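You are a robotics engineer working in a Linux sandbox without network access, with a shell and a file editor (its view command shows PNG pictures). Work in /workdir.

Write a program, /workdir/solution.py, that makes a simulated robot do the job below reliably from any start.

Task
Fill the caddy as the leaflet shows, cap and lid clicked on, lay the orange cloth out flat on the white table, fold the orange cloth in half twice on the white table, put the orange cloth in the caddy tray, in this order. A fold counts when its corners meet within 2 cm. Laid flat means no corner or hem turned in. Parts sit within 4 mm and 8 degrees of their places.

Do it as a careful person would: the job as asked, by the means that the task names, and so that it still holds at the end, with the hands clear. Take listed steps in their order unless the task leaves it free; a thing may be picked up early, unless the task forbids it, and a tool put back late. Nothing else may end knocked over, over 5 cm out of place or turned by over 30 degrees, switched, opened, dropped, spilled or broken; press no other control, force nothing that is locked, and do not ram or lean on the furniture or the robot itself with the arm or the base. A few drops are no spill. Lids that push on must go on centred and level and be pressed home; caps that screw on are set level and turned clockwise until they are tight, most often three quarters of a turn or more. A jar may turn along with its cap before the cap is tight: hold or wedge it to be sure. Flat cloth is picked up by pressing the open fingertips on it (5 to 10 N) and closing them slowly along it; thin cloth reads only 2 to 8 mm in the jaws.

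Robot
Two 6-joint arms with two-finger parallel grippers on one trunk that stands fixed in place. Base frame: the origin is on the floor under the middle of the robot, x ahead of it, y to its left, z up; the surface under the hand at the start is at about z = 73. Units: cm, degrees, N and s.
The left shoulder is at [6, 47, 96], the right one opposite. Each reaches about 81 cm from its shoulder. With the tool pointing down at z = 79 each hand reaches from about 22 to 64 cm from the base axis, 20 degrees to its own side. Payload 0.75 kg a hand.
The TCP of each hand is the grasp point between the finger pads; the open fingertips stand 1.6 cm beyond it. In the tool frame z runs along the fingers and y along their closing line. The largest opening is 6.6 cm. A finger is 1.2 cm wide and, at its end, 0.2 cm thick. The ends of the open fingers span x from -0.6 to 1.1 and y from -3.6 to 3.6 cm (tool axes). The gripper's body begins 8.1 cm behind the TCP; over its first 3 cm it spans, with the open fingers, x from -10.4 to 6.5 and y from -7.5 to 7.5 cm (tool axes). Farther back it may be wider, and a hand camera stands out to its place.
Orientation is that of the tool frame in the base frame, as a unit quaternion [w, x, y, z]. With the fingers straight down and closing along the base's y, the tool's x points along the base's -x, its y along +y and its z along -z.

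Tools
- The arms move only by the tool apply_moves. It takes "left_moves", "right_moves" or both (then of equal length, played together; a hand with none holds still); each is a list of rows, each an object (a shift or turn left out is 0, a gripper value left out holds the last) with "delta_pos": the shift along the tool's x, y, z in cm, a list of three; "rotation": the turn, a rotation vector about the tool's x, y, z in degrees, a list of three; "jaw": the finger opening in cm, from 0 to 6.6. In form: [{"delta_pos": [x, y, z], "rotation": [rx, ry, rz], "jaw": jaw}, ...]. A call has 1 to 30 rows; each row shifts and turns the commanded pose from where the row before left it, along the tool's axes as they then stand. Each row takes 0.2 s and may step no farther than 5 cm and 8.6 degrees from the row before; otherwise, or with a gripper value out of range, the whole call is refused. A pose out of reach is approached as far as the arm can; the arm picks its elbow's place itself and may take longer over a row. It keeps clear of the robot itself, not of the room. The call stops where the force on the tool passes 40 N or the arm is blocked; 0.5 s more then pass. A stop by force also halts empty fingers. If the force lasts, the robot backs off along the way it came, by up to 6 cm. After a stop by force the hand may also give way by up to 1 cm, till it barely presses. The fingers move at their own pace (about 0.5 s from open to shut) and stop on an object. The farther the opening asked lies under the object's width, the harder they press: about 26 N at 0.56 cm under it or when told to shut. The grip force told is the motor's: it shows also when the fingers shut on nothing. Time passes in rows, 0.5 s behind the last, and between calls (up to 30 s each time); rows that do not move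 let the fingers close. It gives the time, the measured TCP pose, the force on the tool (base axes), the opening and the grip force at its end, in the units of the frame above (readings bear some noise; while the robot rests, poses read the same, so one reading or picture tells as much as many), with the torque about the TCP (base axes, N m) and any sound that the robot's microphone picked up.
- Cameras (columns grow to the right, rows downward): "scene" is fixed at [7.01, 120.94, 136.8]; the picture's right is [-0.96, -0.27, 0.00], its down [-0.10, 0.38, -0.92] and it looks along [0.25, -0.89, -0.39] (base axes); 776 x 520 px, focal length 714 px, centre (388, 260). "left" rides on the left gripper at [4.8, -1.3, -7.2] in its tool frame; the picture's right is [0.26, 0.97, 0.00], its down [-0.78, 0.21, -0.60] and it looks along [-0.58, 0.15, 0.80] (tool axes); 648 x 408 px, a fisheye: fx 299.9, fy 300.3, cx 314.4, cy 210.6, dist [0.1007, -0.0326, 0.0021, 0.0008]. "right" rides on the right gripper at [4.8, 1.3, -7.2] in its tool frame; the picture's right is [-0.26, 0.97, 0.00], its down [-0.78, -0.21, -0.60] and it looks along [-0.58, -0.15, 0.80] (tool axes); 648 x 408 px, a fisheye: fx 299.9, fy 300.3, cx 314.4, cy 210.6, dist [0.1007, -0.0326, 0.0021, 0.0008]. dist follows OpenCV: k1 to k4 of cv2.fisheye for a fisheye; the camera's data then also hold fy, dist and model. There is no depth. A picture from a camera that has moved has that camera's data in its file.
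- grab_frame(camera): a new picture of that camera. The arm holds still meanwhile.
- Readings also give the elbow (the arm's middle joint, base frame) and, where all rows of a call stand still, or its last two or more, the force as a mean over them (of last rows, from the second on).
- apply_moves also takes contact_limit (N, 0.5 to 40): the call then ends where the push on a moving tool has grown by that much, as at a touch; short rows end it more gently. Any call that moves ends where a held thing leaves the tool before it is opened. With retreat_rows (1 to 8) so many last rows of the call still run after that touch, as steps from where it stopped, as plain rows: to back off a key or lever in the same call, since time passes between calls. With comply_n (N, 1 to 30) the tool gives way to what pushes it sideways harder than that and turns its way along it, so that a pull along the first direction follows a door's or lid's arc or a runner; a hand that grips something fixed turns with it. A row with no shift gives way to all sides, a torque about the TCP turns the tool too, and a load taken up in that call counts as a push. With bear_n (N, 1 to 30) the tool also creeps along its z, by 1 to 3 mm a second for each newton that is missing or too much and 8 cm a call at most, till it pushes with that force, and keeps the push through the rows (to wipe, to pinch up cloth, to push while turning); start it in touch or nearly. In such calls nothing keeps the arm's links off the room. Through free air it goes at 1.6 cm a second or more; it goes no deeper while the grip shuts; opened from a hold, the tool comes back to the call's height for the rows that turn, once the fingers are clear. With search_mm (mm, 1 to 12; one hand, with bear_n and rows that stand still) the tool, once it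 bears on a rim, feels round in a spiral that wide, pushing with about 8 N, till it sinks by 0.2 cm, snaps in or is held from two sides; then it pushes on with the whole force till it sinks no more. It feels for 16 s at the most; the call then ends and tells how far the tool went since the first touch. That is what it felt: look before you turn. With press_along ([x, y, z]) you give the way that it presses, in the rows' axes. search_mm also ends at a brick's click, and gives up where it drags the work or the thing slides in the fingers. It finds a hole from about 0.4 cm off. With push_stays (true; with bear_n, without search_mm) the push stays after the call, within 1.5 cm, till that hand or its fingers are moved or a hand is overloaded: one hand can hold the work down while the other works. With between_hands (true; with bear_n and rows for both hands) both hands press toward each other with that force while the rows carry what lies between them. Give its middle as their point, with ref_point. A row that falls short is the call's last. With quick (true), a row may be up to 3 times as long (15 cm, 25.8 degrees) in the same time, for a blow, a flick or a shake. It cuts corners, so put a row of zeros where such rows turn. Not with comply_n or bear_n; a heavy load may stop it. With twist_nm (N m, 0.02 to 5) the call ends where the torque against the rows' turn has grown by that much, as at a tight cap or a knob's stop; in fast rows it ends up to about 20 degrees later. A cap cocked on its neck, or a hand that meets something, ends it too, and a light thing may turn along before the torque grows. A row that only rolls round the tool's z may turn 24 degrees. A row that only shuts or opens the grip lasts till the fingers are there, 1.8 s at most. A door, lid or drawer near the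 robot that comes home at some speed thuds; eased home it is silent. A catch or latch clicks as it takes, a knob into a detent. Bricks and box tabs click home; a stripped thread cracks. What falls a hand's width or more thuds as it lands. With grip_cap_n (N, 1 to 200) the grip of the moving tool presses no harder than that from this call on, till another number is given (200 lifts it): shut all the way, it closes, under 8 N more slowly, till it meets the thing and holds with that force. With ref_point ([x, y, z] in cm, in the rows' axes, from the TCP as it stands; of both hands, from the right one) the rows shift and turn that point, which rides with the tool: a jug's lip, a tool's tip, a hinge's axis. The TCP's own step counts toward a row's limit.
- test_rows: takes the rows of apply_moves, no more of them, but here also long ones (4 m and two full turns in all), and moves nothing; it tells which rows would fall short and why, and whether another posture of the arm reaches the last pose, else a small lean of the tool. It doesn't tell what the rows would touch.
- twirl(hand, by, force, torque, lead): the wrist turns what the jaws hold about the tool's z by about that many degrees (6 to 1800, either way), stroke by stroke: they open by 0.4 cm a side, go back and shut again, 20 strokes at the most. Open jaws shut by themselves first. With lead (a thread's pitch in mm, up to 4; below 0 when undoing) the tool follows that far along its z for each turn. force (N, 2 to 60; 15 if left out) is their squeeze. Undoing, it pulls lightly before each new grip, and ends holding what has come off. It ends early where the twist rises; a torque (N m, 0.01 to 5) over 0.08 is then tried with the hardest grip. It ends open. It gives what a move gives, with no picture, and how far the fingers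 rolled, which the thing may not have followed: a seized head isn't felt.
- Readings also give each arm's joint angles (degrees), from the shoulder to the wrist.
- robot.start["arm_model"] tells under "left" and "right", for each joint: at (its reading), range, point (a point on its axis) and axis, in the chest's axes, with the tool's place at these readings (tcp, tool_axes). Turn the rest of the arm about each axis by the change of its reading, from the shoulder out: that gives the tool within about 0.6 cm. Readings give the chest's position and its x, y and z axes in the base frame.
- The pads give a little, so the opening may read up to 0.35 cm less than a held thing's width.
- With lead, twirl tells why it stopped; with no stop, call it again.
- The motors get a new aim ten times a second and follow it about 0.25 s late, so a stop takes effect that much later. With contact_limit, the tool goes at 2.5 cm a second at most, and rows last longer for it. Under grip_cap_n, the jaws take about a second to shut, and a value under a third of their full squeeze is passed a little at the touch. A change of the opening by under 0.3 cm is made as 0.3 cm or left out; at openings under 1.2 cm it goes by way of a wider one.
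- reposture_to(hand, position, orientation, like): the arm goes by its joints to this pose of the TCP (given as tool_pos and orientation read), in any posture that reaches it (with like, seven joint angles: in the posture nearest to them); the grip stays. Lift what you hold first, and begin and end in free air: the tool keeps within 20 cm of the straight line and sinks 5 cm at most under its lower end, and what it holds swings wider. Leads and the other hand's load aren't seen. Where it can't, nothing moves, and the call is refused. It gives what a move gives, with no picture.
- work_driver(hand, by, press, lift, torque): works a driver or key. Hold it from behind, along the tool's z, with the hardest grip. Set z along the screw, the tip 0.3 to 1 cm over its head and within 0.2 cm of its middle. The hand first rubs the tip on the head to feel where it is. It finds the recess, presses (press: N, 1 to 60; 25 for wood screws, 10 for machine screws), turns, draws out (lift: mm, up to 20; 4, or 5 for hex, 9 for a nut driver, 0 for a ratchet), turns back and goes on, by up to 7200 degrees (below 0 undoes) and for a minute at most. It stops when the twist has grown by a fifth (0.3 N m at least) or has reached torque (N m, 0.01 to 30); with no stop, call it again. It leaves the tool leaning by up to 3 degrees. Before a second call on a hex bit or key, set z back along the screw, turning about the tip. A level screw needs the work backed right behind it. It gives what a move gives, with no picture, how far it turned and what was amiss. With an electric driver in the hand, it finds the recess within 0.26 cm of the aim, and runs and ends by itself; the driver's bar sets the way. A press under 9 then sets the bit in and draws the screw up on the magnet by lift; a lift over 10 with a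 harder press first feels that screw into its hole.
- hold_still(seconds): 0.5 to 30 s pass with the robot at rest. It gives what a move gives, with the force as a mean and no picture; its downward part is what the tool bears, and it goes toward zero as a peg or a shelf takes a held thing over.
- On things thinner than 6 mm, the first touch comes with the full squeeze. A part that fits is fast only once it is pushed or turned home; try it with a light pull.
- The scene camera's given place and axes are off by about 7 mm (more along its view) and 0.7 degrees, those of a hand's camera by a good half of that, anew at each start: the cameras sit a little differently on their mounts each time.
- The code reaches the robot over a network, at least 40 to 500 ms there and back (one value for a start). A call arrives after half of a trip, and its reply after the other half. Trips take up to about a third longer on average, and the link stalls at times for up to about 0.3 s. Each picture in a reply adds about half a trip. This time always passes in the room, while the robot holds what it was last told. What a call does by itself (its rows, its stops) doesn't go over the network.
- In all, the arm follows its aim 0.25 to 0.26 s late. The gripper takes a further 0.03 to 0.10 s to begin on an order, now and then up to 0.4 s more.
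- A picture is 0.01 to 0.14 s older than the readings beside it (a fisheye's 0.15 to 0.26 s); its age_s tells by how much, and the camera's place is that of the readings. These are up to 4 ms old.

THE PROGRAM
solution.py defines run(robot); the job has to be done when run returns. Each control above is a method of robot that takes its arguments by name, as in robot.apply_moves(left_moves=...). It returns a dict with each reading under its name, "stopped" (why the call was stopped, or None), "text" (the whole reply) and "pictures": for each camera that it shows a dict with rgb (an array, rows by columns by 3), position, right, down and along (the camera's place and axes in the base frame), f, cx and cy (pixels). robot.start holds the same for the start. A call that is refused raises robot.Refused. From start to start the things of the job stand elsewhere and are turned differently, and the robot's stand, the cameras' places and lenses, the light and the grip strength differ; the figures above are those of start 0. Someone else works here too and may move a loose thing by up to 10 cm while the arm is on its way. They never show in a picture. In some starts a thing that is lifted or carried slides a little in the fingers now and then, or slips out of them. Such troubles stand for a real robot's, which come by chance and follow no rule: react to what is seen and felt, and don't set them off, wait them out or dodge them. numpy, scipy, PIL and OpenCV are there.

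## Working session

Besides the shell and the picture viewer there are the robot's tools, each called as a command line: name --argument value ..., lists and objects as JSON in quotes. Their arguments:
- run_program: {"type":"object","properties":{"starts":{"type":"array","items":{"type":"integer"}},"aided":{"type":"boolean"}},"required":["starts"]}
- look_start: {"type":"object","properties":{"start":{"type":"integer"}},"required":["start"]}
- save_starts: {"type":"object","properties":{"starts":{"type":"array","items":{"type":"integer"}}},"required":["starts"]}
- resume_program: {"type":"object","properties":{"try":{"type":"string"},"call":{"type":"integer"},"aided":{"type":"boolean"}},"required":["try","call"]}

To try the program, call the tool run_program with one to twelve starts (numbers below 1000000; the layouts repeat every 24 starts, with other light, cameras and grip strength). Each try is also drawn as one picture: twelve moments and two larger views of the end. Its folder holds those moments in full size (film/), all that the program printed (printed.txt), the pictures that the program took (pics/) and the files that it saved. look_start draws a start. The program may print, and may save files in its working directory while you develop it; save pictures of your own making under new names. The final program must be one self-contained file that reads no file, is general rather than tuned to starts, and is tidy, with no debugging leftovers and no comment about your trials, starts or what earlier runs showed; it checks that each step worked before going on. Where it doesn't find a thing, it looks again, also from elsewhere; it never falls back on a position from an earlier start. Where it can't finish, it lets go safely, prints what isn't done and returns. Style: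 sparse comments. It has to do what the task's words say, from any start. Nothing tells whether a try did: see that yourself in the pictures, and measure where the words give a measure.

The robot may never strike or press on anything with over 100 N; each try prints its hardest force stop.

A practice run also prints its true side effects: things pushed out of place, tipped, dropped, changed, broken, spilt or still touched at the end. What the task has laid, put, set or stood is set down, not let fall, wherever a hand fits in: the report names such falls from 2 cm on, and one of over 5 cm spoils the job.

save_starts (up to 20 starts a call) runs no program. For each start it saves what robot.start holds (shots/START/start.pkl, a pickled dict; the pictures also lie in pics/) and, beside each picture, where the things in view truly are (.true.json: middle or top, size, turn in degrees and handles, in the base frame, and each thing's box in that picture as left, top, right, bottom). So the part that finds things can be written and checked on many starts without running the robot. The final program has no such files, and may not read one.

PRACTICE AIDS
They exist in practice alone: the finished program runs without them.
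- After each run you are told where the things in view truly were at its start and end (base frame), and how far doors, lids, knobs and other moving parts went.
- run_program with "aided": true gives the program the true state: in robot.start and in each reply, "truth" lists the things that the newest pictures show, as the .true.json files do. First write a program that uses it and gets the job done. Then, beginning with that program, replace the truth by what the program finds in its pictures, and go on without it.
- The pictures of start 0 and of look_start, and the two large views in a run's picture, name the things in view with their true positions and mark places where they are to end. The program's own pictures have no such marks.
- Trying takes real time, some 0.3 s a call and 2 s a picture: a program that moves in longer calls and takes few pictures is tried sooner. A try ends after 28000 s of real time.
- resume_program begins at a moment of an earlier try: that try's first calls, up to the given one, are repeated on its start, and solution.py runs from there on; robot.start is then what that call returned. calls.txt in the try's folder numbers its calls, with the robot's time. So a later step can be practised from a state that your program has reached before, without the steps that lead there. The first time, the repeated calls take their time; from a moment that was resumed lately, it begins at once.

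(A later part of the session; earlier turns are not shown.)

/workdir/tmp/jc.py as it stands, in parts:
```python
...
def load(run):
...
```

View /workdir/tmp/m.png

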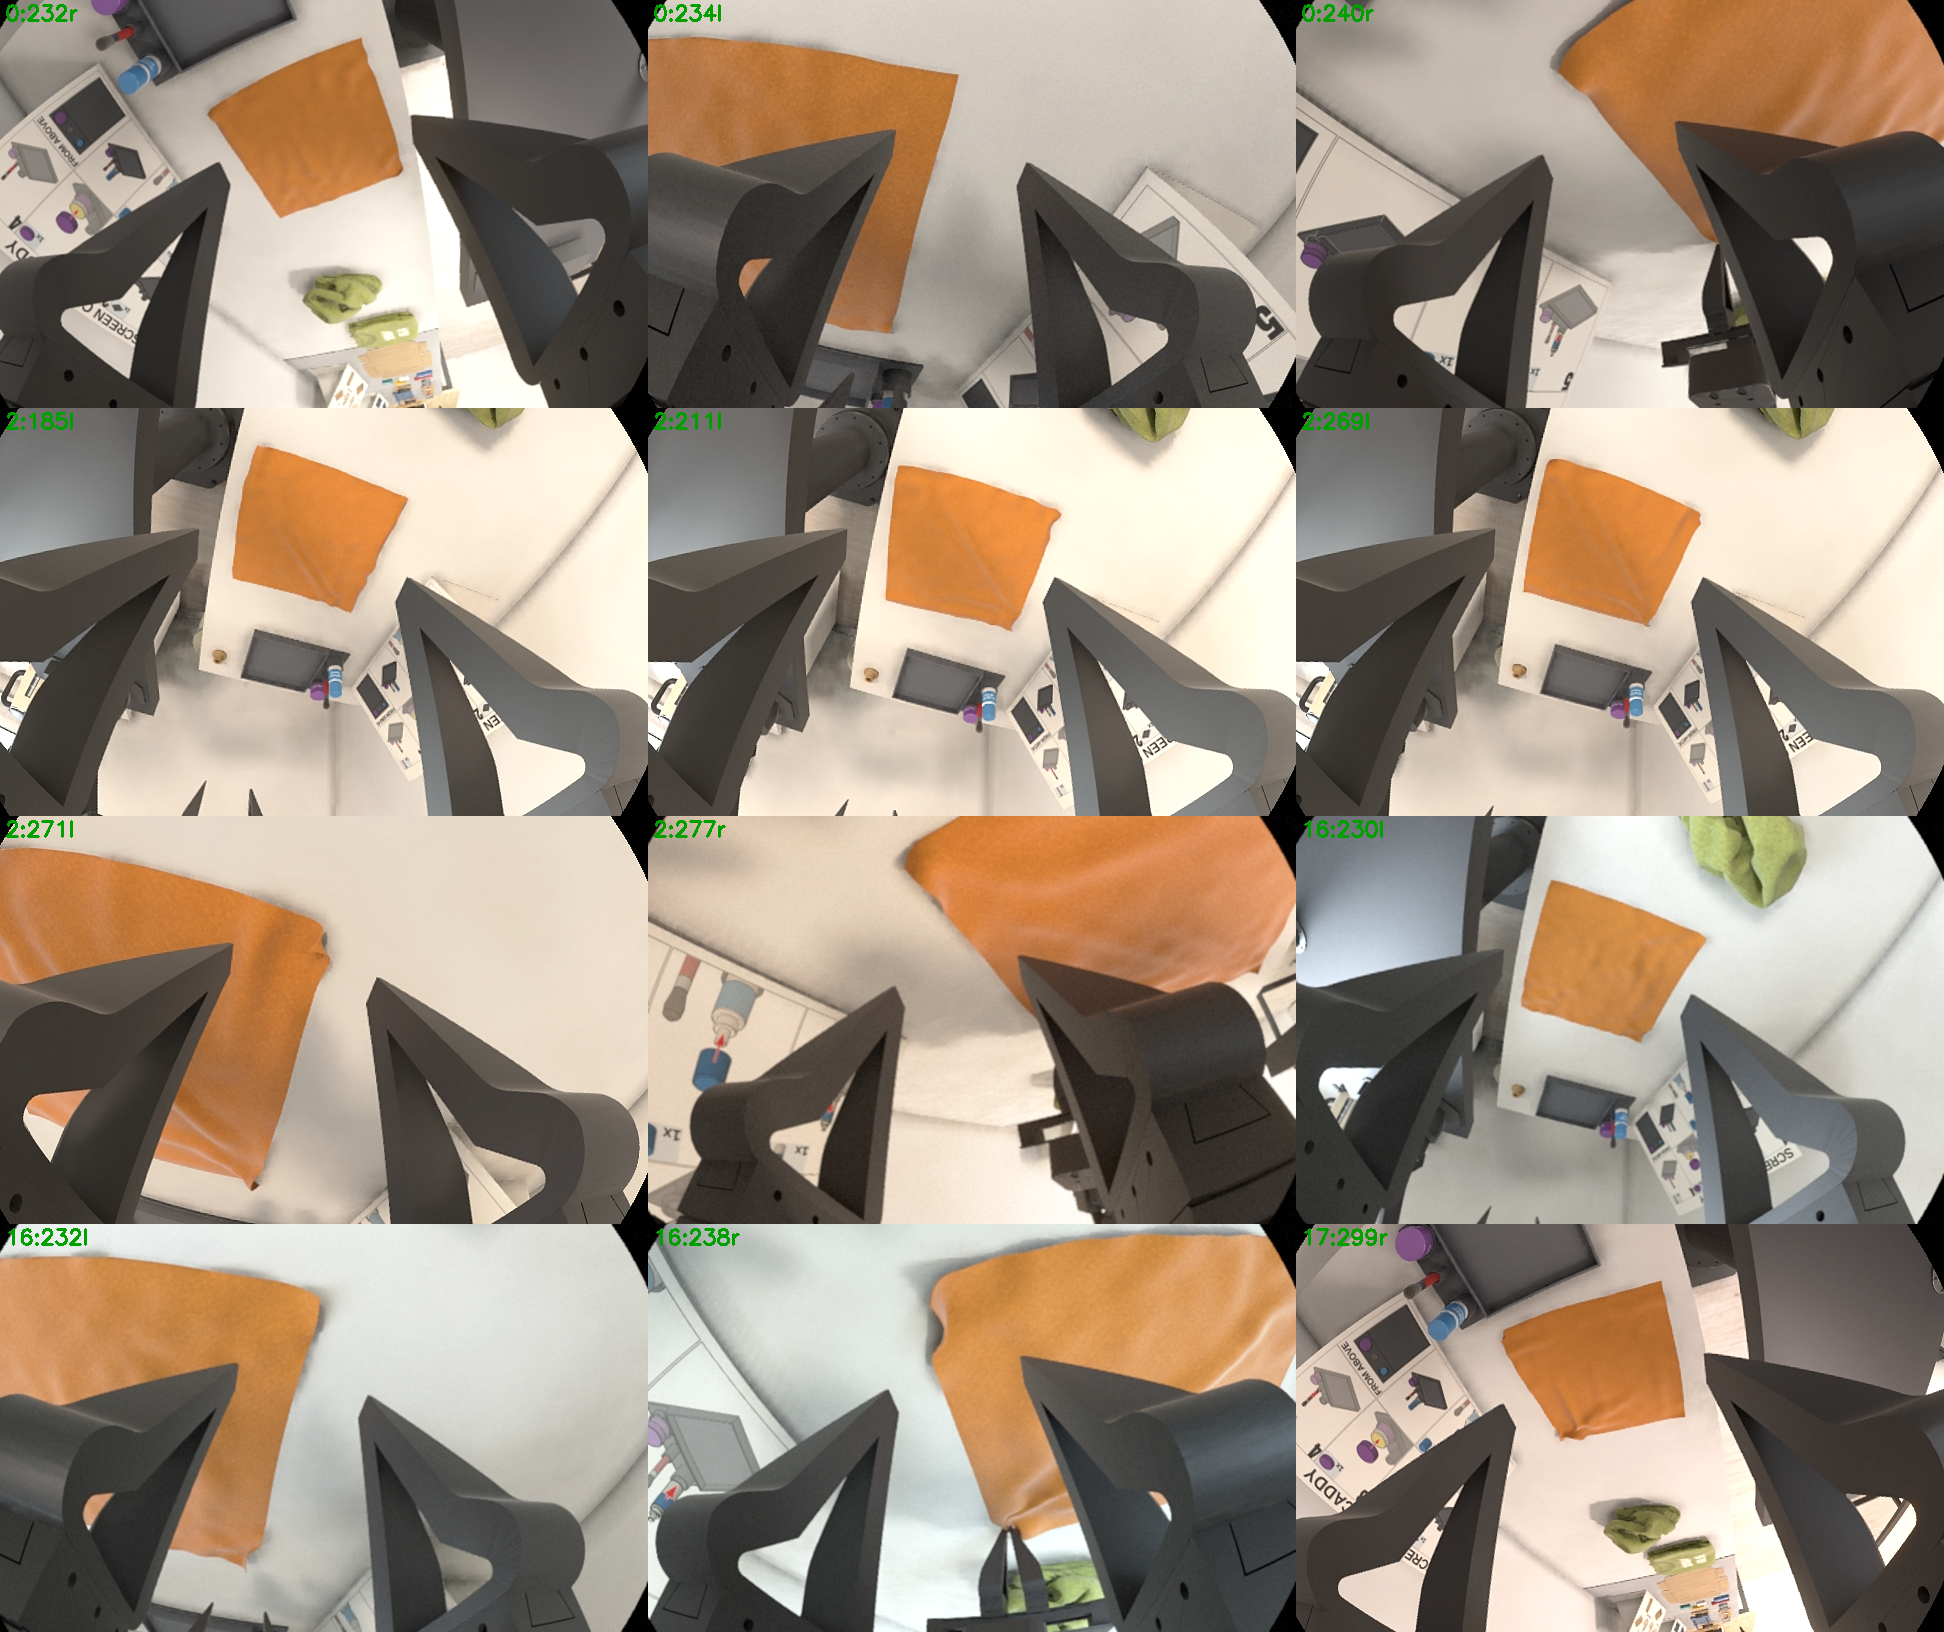

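```bash
cd /workdir && python3 - <<'EOF'
import pickle
f=open('runs/033_start16/log.pkl','rb')
seen=None
while True:
    try: n,name,kw,r,t=pickle.load(f)
    except EOFError: break
    for T in r.get('truth') or []:
        if T['name']=='orange cloth' and n in (120,230,258,279,300,299,298): print(n,T)
print(n)
EOF
ls runs/033_start16; cat runs/033_start16/*.txt | tail -5 | cut -c1-400; tail -c 1500 runs/033_start16/printed.txt
```

```text
120 {'name': 'orange cloth', 'centre': [52.8, -12.6, 74.7], 'corners': [[43.6, -7.6, 73.1], [45.0, -17.0, 73.1], [59.7, -20.9, 73.1], [55.6, -3.8, 74.0]], 'top_z': 78.0, 'own_corners': [[43.6, -7.6, 73.1], [46.2, -14.8, 73.1], [59.7, -20.9, 73.1], [50.9, -5.0, 73.1]], 'lies_open': 0.25}
230 {'name': 'orange cloth', 'centre': [40.0, 3.0, 73.2], 'corners': [[26.9, 16.4, 73.1], [26.6, -10.7, 73.1], [52.1, -10.2, 74.0], [53.7, 16.2, 73.6]], 'top_z': 75.0, 'own_corners': [[26.6, -10.7, 73.1], [52.6, -9.5, 75.0], [53.7, 16.2, 73.6], [26.9, 16.4, 73.1]], 'lies_open': 0.96}
258 {'name': 'orange cloth', 'centre': [33.3, 1.9, 73.3], 'corners': [[24.5, -10.5, 73.1], [37.8, -12.7, 73.1], [42.5, 14.6, 73.8], [29.2, 16.2, 73.2]], 'top_z': 74.3, 'own_corners': [[24.5, -10.5, 73.1], [25.3, -9.9, 73.8], [29.1, 15.7, 73.4], [29.2, 16.2, 73.2]], 'lies_open': 0.5}
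279 {'name': 'orange cloth', 'centre': [34.0, 12.8, 73.6], 'corners': [[27.7, 17.9, 73.1], [28.1, 5.9, 74.4], [41.9, 7.4, 73.3], [40.8, 19.7, 73.6]], 'top_z': 76.9, 'own_corners': [[28.8, 18.1, 76.1], [30.5, 19.9, 73.1], [27.5, 17.5, 73.1], [27.7, 17.9, 73.1]], 'lies_open': 0.24}
298 {'name': 'orange cloth', 'centre': [42.8, -39.2, 74.2], 'corners': [[37.0, -32.0, 73.7], [37.4, -46.8, 73.7], [50.2, -44.3, 75.0], [48.5, -31.3, 74.2]], 'top_z': 75.9, 'own_corners': [[35.7, -33.9, 75.7], [37.0, -32.0, 73.7], [36.3, -34.8, 73.7], [36.6, -33.9, 73.7]], 'lies_open': 0.26}
298
calls.txt
film
film.png
log.pkl
notes.txt
pics
printed.txt
s01.png
s02.png
s03.png
s04.png
s05.png
s06.png
s07.png
solution.py
state120.pkl
state132.pkl
state157.pkl
state188.pkl
state230.pkl
state258.pkl
state279.pkl
  File "solution.py", line 1992, in run
    note('END', c.caddy.local(cloth(robot)[0]).ravel(), spread_of(robot), robot.last['time'])
                                                                          ~~~~~~~~~~^^^^^^^^
KeyError: 'time'
```

```bash
cd /workdir && sed -n '/FLAT/,$p' runs/033_start16/notes.txt | cut -c1-250 | head -30;  sed -n '/FLAT/,$p' runs/033_start2/notes.txt | cut -c1-250 | head -26; python3 tmp/mr.py 4 0.75 - 033_start16:236-279
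```

```text
230    FLAT | 
237   Hem l 0 corner [53.8 16.6] off [ 0.9 -0.3  0.1] yaw -91 skew 0 pitch 0 op 3.35 depth 2.67 inset 1.72 level -0.02 GAP 0.26
243   Hem r 0 corner [52.3 -9.8] off [0.8 0.8 0.6] yaw 89 skew 0 pitch 10 op 3.35 depth 1.46 inset 1.77 level 0.38 GAP 0.2
245    top L [40.2 14.5 82.3] 0.20 R [39.6 -8.7 83.1] 0.18 | [ 27.3 -10.4  73.1] [39.2 -8.4 85.2] [40.2 15.6 83.2] [28.8 16.5 73.2]
247    land l target [27.  16.4] seen (array([28.7, 16.5]), 92) L [36.8 14.4 79.7] 0.20 R [36.2 -8.9 80.2] 0.18 | [ 27.1 -10.4  73.1] [35.5 -8.7 82.2] [36.7 15.4 80.6] [28.8 16.4 73.2]
248    land r target [ 26.5 -10.7] seen (array([ 27.2, -10.3]), 91) L [36.8 14.4 79.7] 0.20 R [36.2 -8.9 80.2] 0.18 | [ 27.1 -10.4  73.1] [35.5 -8.7 82.2] [36.7 15.4 80.6] [28.8 16.4 73.2]
250    land l target [28.7 16.5] seen (array([28.7, 16.5]), 92) L [35.3 14.3 77.9] 0.20 R [33.5 -8.4 78.2] 0.18 | [ 27.1 -10.4  73.1] [32.7 -8.3 80.2] [35.2 15.4 78.8] [28.8 16.4 73.2]
251    land r target [ 27.2 -10.3] seen (array([ 27.2, -10.1]), 91) L [35.3 14.3 77.9] 0.20 R [33.5 -8.4 78.2] 0.18 | [ 27.1 -10.4  73.1] [32.7 -8.3 80.2] [35.2 15.4 78.8] [28.8 16.4 73.2]
254    down [array([31.3, 14.7, 74.2]), array([28.7, -8.4, 74.6])] L [31.2 14.6 74. ] 0.20 R [28.7 -8.8 73.6] 0.18 | [ 25.4 -10.1  73.1] [28.3 -8.8 75.7] [31.  15.6 74.9] [29.  16.3 73.2]
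256 STOP left hand out of reach, approached as far as the arm can: row 3 (row 3: the arm would meet the robot's body; short by 0.
258 SURVEY 6 area 0.51 open 0.50 [ 24.5 -10.5  73.1  25.3  -9.9  73.8  29.1  15.7  73.4  29.2  16.2  73.2] [ 0.5  1.2 25.9 26.4 26.6 27.1] 
258    box 28.25 x 13.55 fill 0.964 | 
266   Hem l 0 corner [ 24.4 -10.6] off [ 0.4 -0.9  0.1] yaw -20 skew -10 pitch 16 op 3.9 depth 3.3 inset 5.21 level -0.17 GAP 0.22
268    top L [31.6  2.6 80.6] 0.22 | [28.   1.  82.2] [28.7  2.9 83.5] [28.1 12.7 73.3] [28.5 13.5 73.2]
270    land l target [29.1 17.5] seen None L [32.1  6.  78.2] 0.22 | [28.5  4.4 79.8] [29.2  6.4 81.1] [28.1 12.7 73.3] [28.5 13.5 73.1]
272    land l target [29.1 17.5] seen None L [32.7  9.  76. ] 0.22 | [29.2  7.3 77.9] [30.   9.6 79.1] [28.1 12.7 73.3] [28.5 13.5 73.1]
275    down [array([33.7, 13.3, 74. ])] L [33.3 12.7 73.5] 0.22 | [30.1 11.5 76.5] [31.1 13.7 76.9] [27.8 14.3 73.3] [28.  14.8 73.1]
279 SURVEY 7 area 0.24 open 0.24 [28.8 18.1 76.1 30.5 19.9 73.1 27.5 17.5 73.1 27.7 17.9 73.1] [0.4 3.2 3.3 3.4 3.8 3.9] 
279    box 14.11 x 14.34 fill 0.865 | 
289   Hem r 0 corner [29.5  6.1] off [0.3 1.4 0.9] yaw 4 skew 0 pitch 22 op 4.05 depth 3.73 inset 5.8 level 0.44 GAP 0.84
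290    stow up R [35.1  7.6 73.9] 0.79 | 
291    stow R [ 44.2 -16.2  76.6] 0.77 | 
292    stow R [ 44.1 -31.   77.7] 0.77 | 
293    stow R [ 44.2 -38.8  77.3] 0.77 | 
294    stow R [ 43.6 -43.4  74.1] 0.77 | 
Traceback (most recent call last):
  File "solution.py", line 1992, in run
    note('END', c.caddy.local(cloth(robot)[0]).ravel(), spread_of(robot), robot.last['time'])
                                                                          ~~~~~~~~~~^^^^^^^^
KeyError: 'time'
269    FLAT | 
276   Hem l 0 corner [58.  17.5] off [ 0.4 -0.3  0.4] yaw -87 skew 0 pitch 2 op 3.5 depth 3.52 inset 0.84 level 0.28 GAP 0.27
282   Hem r 0 corner [58.5 -8.4] off [1.2 1.  0.6] yaw 73 skew -20 pitch 26 op 3.6 depth 2.22 inset 2.41 level 0.42 GAP 0.16
284    top L [43.4 17.4 82. ] 0.23 R [44.5 -5.9 81.6] 0.16 | [31.5 18.2 74. ] [33.3 -8.3 73.3] [45.  -6.3 81.5] [43.4 17.2 82.3]
286    land l target [30.1 18.2] seen (array([31.1, 18.5]), 93) L [40.  17.6 79.6] 0.23 R [40.8 -5.8 79. ] 0.16 | [31.5 18.2 74. ] [33.3 -8.3 73.3] [41.3 -6.2 78.9] [39.9 17.3 80. ]
287    land r target [31.5 -8.2] seen (array([33.1, -8.2]), 92) L [40.  17.6 79.6] 0.23 R [40.8 -5.8 79. ] 0.16 | [31.5 18.2 74. ] [33.3 -8.3 73.3] [41.3 -6.2 78.9] [39.9 17.3 80. ]
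289    land l target [31.1 18.5] seen (array([30.6, 18.6]), 91) L [37.6 17.9 77.4] 0.23 R [39.  -5.4 77.2] 0.16 | [31.3 18.3 74.1] [33.4 -8.1 73.3] [39.5 -5.9 77.1] [37.5 17.6 77.7]
290    land r target [33.1 -8.2] seen (array([33.2, -8. ]), 91) L [37.6 17.9 77.4] 0.23 R [39.  -5.4 77.2] 0.16 | [31.3 18.3 74.1] [33.4 -8.1 73.3] [39.4 -6.  77. ] [37.4 17.6 77.7]
291 STOP right hand out of reach, approached as far as the arm can: row 3 (row 3: the arm can't take that pose from this posture;
292 STOP right hand out of reach, approached as far as the arm can: row 7 (row 7: the arm can't take that pose from this posture;
293    down [array([34.2, 18. , 74.5]), array([35.3, -5.5, 74.6])] L [36.  16.6 76.9] 0.23 R [37.8 -5.1 76.4] 0.16 | [31.2 18.4 74.1] [33.4 -8.  73.3] [38.2 -5.6 76.2] [35.8 16.3 77.2]
295 STOP right hand out of reach, approached as far as the arm can: row 1 (row 1: the arm can't take that pose from this posture;
297 SURVEY 8 area 0.51 open 0.51 [31.1 18.5 74.1 33.4 -8.1 73.3 34.8 -7.1 74.8 31.9 17.7 74.2] [ 1.1  2.3 25.  25.9 25.9 26.7] 
297    box 27.88 x 13.66 fill 0.973 | 
305 STOP left hand out of reach, approached as far as the arm can: row 6 (row 6: joint 2 at its end (1 is at the shoulder); short
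306   Hem l 0 corner [34.3 -8.2] off [ 1.1 -1.7  0.7] yaw -5 skew -10 pitch 26 op 4.25 depth 2.12 inset 5.31 level 0.46 GAP 0.23
308    top L [37.   6.6 82.7] 0.16 | [32.1 17.1 74.1] [32.  -5.3 73.4] [32.1  7.8 82.3] [32.9 16.4 74.2]
310    land l target [30.7 19.5] seen None L [36.4 10.3 80.1] 0.16 | [32.1 17.1 74.1] [32.7 -5.  73.1] [31.6 11.3 79.6] [32.9 16.4 74.2]
312    land l target [30.7 19.5] seen None L [35.9 13.9 77.7] 0.16 | [32.1 17.1 74.1] [32.6 -3.2 73.6] [31.1 14.7 76.9] [32.9 16.4 74.2]
315    down [array([36.2, 17.9, 74.7])] L [36.  17.9 74.6] 0.16 | [32.2 17.6 74. ] [29.5 -0.2 73.1] [31.2 19.2 74.9] [33.1 17.3 73.2]
320 SURVEY 9 area 0.35 open 0.33 [32.2 17.6 73.9 29.4 -0.3 73.1 31.6 19.1 73.1 33.  17.2 73.2] [ 1.1  1.8  2.4 17.9 18.1 19.5] 
320    box 21.01 x 15.22 fill 0.790 | 
323 SURVEY 10 area 0.35 open 0.33 [32.2 17.6 73.9 29.4 -0.3 73.1 31.6 19.1 73.1 33.  17.2 73.2] [ 1.1  1.8  2.4 17.9 18.1 19.5] 
Traceback (most recent call last):
  File "solution.py", line 1990, in run
    w.finish()
```

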